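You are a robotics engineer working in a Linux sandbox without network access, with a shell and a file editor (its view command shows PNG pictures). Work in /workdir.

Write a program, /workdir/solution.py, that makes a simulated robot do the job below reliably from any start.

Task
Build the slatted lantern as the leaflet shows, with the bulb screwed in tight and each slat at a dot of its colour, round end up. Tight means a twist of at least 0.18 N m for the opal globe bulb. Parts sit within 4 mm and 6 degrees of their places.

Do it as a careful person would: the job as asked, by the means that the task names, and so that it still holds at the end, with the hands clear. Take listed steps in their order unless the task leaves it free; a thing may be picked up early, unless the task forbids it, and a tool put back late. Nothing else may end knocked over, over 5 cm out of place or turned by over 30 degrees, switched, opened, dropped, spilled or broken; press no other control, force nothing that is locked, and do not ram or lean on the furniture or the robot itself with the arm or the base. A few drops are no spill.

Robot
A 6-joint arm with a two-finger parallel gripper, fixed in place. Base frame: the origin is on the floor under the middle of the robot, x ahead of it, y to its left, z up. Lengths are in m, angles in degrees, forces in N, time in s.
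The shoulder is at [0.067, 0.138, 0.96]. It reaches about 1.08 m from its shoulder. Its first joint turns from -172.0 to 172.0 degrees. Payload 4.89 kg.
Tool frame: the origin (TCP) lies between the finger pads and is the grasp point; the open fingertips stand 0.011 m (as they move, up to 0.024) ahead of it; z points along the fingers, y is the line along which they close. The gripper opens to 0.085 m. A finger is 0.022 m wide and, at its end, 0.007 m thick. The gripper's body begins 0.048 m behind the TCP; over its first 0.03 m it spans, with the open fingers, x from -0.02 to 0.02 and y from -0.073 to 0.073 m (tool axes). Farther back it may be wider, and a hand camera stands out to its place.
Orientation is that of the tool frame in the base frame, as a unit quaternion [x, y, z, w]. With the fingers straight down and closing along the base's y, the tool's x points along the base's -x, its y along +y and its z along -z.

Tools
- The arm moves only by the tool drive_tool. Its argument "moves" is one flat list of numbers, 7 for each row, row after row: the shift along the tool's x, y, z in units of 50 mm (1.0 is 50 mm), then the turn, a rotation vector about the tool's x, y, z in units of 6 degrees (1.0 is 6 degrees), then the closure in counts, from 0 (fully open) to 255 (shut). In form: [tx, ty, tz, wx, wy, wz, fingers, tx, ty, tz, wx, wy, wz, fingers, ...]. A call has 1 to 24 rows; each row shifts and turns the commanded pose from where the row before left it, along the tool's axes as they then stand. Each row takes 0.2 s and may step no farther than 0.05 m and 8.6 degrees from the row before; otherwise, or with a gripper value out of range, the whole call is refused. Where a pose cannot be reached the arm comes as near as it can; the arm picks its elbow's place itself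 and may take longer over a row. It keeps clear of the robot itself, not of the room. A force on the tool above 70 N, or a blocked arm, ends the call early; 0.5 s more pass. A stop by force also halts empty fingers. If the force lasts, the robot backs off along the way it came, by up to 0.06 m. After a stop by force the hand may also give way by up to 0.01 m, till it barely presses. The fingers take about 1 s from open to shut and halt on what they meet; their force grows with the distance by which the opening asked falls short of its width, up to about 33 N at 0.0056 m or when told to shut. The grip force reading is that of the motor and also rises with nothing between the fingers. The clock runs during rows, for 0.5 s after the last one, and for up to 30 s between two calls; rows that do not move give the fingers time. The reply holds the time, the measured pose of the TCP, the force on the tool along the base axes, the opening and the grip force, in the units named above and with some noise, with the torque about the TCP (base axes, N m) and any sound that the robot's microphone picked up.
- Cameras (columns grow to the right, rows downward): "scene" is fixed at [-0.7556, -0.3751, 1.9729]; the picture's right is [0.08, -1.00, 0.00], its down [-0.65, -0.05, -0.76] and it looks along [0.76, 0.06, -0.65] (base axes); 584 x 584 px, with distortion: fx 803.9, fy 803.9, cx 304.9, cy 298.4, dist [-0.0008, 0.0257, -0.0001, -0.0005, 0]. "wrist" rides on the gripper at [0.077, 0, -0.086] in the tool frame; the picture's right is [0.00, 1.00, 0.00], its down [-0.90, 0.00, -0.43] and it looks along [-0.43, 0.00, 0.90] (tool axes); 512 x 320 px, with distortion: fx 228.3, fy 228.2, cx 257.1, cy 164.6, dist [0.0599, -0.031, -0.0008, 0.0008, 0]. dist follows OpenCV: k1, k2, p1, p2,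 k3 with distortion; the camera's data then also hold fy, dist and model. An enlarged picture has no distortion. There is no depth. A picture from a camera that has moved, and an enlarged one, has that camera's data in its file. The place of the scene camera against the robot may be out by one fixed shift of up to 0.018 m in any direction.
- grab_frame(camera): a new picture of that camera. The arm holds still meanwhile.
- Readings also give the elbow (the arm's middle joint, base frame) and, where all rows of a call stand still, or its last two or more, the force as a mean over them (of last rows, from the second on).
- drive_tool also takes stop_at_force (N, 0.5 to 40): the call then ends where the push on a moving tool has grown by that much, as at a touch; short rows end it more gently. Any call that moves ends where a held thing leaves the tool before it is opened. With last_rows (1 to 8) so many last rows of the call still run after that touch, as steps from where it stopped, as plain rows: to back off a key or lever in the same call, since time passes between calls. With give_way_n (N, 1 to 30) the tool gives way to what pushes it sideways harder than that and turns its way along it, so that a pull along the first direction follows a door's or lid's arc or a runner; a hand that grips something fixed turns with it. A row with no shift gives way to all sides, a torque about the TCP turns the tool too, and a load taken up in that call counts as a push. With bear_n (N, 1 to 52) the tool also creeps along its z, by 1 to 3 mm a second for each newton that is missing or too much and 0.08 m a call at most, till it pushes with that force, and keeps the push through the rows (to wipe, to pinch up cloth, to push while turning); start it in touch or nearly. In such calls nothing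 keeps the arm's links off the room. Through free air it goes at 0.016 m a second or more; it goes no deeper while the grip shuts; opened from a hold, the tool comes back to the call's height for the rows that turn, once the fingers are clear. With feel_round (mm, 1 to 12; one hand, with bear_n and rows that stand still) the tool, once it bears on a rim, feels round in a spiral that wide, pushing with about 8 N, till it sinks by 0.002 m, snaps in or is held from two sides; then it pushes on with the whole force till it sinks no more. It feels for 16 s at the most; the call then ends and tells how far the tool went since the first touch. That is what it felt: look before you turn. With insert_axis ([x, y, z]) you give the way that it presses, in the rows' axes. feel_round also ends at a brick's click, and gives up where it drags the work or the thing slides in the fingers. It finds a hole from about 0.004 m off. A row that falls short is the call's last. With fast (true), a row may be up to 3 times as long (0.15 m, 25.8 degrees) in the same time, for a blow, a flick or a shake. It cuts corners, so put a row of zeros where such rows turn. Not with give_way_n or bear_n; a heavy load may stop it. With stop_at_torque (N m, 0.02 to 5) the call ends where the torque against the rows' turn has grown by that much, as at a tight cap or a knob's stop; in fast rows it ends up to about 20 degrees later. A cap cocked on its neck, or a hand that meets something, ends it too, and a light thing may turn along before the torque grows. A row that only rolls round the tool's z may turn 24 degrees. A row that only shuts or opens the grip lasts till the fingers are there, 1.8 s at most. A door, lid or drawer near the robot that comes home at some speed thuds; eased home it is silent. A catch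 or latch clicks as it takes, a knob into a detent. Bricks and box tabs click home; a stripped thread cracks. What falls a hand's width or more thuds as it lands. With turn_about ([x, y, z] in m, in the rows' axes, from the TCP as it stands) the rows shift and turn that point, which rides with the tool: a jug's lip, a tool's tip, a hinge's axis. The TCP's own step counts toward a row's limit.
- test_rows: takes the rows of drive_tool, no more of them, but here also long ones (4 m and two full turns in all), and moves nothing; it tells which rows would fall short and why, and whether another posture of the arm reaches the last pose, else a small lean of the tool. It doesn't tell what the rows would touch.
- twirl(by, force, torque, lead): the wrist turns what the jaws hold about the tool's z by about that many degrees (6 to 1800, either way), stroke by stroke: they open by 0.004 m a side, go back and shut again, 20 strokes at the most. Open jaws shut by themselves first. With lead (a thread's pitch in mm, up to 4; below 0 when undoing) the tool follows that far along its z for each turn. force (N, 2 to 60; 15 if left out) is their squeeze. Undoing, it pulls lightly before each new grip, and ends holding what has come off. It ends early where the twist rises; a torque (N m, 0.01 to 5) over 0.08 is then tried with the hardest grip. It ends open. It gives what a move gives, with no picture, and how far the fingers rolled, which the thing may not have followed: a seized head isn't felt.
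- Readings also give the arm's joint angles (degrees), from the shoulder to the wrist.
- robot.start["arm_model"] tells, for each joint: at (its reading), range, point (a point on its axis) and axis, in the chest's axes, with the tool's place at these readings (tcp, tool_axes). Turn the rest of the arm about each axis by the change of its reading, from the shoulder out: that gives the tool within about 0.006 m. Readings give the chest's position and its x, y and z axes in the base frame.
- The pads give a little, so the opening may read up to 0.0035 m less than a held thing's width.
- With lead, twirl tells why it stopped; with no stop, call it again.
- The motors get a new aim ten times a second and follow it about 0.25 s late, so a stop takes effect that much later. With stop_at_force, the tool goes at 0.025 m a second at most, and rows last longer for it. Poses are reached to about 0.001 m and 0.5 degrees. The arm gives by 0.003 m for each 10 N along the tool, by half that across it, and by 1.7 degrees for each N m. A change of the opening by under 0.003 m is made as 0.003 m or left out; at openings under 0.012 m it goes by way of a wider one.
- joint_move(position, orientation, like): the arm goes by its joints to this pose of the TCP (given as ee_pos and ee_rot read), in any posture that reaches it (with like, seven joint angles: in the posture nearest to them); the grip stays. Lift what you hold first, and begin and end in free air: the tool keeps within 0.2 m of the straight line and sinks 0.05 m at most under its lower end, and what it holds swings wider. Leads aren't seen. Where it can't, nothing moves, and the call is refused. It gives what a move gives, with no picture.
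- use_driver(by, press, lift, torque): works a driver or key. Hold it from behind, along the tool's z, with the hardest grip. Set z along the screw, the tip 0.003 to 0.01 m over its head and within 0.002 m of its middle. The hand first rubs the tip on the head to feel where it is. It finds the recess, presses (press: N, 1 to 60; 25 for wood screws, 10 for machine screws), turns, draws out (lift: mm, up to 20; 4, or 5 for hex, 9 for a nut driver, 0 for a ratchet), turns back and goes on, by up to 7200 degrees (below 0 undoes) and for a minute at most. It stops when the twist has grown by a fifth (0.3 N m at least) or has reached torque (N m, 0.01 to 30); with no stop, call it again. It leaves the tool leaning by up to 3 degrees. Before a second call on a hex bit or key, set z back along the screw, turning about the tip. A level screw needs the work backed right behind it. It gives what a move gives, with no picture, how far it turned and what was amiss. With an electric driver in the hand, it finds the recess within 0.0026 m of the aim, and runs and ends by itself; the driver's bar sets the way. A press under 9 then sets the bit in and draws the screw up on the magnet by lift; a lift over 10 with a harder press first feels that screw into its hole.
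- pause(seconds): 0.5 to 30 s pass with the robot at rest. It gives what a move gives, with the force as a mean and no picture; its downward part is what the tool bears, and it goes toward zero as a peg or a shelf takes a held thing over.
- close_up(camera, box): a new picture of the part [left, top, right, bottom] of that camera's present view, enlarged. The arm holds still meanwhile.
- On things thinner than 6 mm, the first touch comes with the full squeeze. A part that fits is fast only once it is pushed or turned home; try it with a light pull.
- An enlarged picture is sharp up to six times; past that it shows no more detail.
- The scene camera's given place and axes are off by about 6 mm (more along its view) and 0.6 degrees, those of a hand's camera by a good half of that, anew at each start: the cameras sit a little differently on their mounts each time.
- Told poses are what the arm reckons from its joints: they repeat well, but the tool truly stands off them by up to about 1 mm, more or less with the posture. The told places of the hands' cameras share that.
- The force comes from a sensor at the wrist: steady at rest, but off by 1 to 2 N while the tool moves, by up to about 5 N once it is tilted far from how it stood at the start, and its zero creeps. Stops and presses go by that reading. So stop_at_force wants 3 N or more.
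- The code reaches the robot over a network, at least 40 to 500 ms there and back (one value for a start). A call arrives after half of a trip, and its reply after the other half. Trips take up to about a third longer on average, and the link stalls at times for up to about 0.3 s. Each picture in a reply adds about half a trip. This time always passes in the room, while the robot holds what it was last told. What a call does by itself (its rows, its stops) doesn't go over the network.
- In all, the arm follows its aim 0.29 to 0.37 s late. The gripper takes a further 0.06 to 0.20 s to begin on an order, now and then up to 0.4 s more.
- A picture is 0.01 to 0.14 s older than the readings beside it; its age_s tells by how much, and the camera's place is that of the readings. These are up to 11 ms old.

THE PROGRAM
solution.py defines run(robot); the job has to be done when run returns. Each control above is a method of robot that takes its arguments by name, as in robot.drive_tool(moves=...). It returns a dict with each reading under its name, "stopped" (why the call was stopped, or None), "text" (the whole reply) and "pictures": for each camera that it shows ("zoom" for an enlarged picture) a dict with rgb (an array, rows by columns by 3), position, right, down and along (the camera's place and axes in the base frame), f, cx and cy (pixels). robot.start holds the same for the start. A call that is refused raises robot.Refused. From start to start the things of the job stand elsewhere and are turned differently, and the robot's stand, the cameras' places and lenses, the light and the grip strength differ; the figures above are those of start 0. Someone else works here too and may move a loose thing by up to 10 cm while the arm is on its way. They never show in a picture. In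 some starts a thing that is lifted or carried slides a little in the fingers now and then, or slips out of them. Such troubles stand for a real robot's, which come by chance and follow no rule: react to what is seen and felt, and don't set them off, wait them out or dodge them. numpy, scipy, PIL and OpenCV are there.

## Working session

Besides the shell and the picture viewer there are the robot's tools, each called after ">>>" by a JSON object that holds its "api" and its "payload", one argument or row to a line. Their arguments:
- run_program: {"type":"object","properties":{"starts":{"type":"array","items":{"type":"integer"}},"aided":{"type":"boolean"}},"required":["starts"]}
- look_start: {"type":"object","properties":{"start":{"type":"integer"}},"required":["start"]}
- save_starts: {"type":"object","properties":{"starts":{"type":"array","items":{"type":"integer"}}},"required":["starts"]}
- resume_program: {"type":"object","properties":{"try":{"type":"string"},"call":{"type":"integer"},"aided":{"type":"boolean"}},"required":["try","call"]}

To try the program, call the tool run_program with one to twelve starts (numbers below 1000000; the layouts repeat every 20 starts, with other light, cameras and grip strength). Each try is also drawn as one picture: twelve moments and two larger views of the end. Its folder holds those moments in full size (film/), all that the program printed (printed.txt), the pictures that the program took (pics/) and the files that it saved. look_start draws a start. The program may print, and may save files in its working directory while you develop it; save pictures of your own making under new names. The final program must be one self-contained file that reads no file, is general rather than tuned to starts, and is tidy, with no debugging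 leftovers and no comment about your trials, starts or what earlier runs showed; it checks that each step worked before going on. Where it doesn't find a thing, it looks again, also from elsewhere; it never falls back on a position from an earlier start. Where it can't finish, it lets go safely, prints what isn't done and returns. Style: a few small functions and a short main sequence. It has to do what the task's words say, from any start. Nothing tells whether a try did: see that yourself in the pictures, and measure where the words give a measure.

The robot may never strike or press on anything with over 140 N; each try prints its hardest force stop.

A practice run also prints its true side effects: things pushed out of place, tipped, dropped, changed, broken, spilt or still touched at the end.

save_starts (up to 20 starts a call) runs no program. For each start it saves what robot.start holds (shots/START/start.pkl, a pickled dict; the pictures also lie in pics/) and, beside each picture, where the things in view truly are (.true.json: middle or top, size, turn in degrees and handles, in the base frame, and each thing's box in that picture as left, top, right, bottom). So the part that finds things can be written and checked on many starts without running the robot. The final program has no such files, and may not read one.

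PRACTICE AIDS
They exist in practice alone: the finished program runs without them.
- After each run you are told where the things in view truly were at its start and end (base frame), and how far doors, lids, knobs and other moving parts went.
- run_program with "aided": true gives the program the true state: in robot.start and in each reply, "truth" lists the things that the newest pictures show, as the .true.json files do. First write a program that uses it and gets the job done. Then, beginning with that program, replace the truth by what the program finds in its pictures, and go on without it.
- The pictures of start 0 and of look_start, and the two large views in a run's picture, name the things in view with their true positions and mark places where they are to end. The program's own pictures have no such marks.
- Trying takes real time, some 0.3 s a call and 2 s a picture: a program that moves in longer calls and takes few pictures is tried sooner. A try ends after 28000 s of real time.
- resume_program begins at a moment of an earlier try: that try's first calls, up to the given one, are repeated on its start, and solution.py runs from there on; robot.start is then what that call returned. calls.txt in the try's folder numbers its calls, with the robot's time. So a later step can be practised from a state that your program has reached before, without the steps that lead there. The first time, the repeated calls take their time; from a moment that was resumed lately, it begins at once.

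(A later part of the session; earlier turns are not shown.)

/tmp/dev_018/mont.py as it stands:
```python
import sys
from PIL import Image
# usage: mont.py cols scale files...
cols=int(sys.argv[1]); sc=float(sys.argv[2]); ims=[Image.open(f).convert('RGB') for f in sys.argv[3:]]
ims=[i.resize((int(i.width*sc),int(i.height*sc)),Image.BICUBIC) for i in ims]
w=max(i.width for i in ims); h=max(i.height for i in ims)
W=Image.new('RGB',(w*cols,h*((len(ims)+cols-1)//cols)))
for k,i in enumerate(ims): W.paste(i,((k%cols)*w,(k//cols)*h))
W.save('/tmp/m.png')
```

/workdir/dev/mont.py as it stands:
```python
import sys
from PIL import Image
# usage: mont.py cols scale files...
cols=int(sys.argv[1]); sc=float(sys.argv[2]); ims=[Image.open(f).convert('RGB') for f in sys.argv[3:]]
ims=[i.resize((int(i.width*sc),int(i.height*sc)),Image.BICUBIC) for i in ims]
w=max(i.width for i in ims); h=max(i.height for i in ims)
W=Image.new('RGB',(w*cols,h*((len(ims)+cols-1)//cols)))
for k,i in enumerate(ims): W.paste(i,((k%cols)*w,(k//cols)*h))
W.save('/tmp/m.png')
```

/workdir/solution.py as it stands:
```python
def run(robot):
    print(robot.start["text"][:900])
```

View /tmp/m.png

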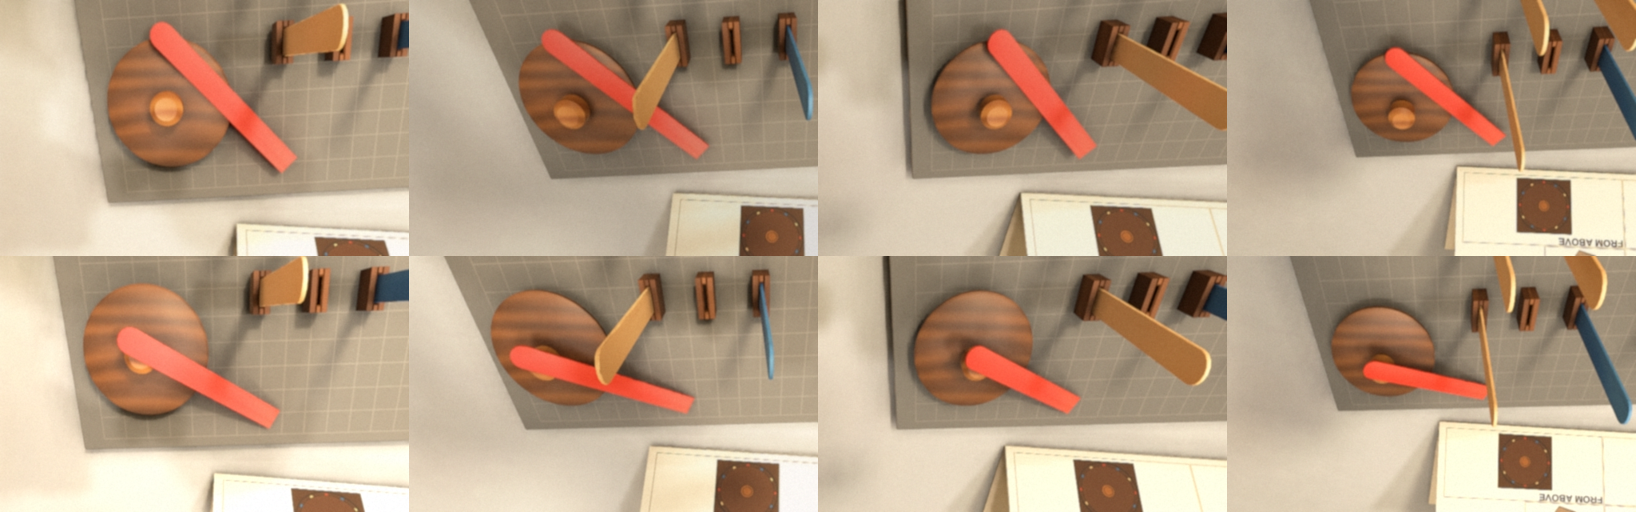

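>>> {"api": "resume_program", "payload": {
  "try": "runs/050_start88",
  "call": 333
}}

```text
start 88: the program ran to its end; ended at 562 s after 0 calls; force stops 0; side effects: sl slat0 is still touched; picture: runs/051_start88/film.png
truly, at the start (base frame, m): diffuser tube middle [0.378, -0.491, 0.809], turned -135.0 degrees; red slat middle [0.793, -0.224, 0.834], turned -45.0 degrees; plain slat middle [0.493, -0.411, 0.834], turned -45.0 degrees; blue slat middle [0.763, -0.254, 0.834], turned -45.0 degrees; red slat middle [0.523, -0.381, 0.834], turned -45.0 degrees; plain slat middle [0.463, -0.44, 0.834], turned -45.0 degrees; blue slat middle [0.823, -0.194, 0.834], turned -45.0 degrees; red slat middle [0.707, -0.197, 0.834], turned -45.0 degrees; plain slat middle [0.52, -0.497, 0.834], turned -45.0 degrees; blue slat middle [0.579, -0.437, 0.834], turned -45.0 degrees; red slat middle [0.55, -0.467, 0.834], turned -45.0 degrees; plain slat middle [0.736, -0.167, 0.834], turned -45.0 degrees; blue slat middle [0.766, -0.138, 0.834], turned -45.0 degrees; lantern lid middle [0.485, -0.588, 0.782], turned -135.0 degrees; opal globe bulb middle [0.855, -0.099, 0.791], turned -135.0 degrees; lantern foot middle [0.66, -0.335, 0.791], turned -135.0 degrees
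truly, at the end (base frame, m): diffuser tube middle [0.66, -0.335, 0.835], turned -135.0 degrees; red slat middle [0.536, -0.568, 1.002], turned -77.0 degrees; plain slat middle [0.493, -0.411, 0.834], turned -45.0 degrees; blue slat middle [0.763, -0.254, 0.834], turned -45.0 degrees; red slat middle [0.63, -0.306, 0.84], turned -134.0 degrees; plain slat middle [0.463, -0.441, 0.834], turned -45.0 degrees; blue slat middle [0.822, -0.194, 0.834], turned -45.0 degrees; red slat middle [0.689, -0.305, 0.84], turned -44.0 degrees; plain slat middle [0.52, -0.497, 0.834], turned -45.0 degrees; blue slat middle [0.579, -0.438, 0.834], turned -45.0 degrees; red slat middle [0.632, -0.366, 0.84], turned -43.0 degrees; plain slat middle [0.736, -0.168, 0.834], turned -45.0 degrees; blue slat middle [0.766, -0.138, 0.834], turned -45.0 degrees; lantern lid middle [0.485, -0.588, 0.782], turned -135.0 degrees; opal globe bulb middle [0.661, -0.335, 0.835], turned 49.0 degrees; slatted lantern leaflet middle [0.829, -0.58, 0.873], turned -141.0 degrees
time_s: 562.0
ee_pos: [0.5976, -0.5555, 0.9978]
ee_rot: [-0.096, 0.919, -0.045, -0.379]
contact_force: [-2.8, 1.0, -1.1]
moment: [-0.13, -0.13, 0.17]
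gripper_width: 0.0181
grip_force: 9.3
joint angles: [-45.1, 70.0, 0.0, 3.6, 45.7, 126.7, -47.6]
elbow: [0.3471, -0.2781, 1.1061]
out of reach, approached as far as the arm can: row 6 (row 6: joint 3 at its end (1 is at the shoulder); short by 0.006 m and 5.0 degrees)
joints allow a turn about the tool's z of: [220.0, -120.0]
chest position: [0.0001, 0.0001, 0.9602]
chest axes: [[1.0, 0.0001, 0.0], [-0.0001, 1.0, 0.0], [0.0, 0.0, 1.0]]
```

```bash
cd /workdir; cp /tmp/final1.py solution.py; md5sum solution.py runs/050_start95/solution.py runs/049_start72/solution.py; cat > /tmp/ev2.py <<'EOF'
import glob,os
def pics(r): return sorted(glob.glob(f'/workdir/runs/{r}/pics/*.png'),key=lambda f:int(os.path.basename(f).split('_')[0]))
def kinds(fs): return ''.join('w' if 'wrist' in f else 'z' if 'zoom' in f else 's' for f in fs)
out=[]
for r in ['049_start76','049_start82','050_start90']:
    fs=pics(r); i=kinds(fs).index('wwwwww',45); out+=[fs[i+1],fs[i+4]]
fs=pics('050_start94'); i=kinds(fs).index('wwwwww',45); out+=[fs[i],fs[i+5],fs[i+6],fs[i+8],fs[i+13],fs[i+14]]
os.system('python /workdir/dev/mont.py 4 0.9 '+' '.join(out))
EOF
python /tmp/ev2.py
```

```text
4f60676abdab3645212b97ac6dfc87ae  solution.py
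4f60676abdab3645212b97ac6dfc87ae  runs/050_start95/solution.py
4f60676abdab3645212b97ac6dfc87ae  runs/049_start72/solution.py
```

View /tmp/m.png

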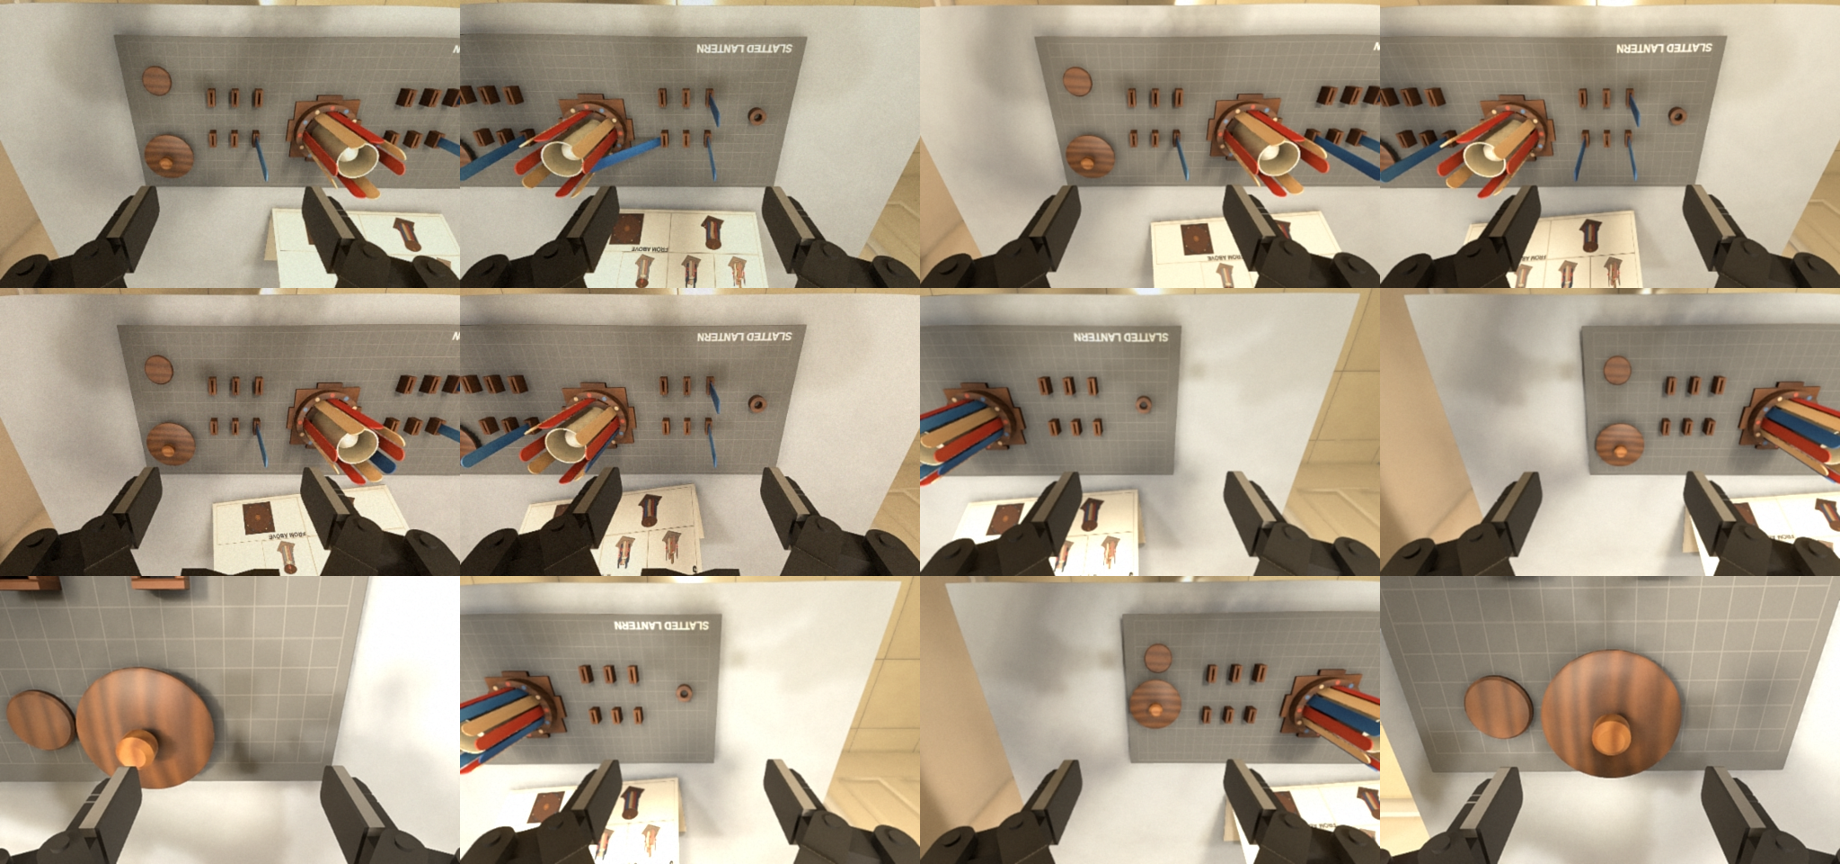

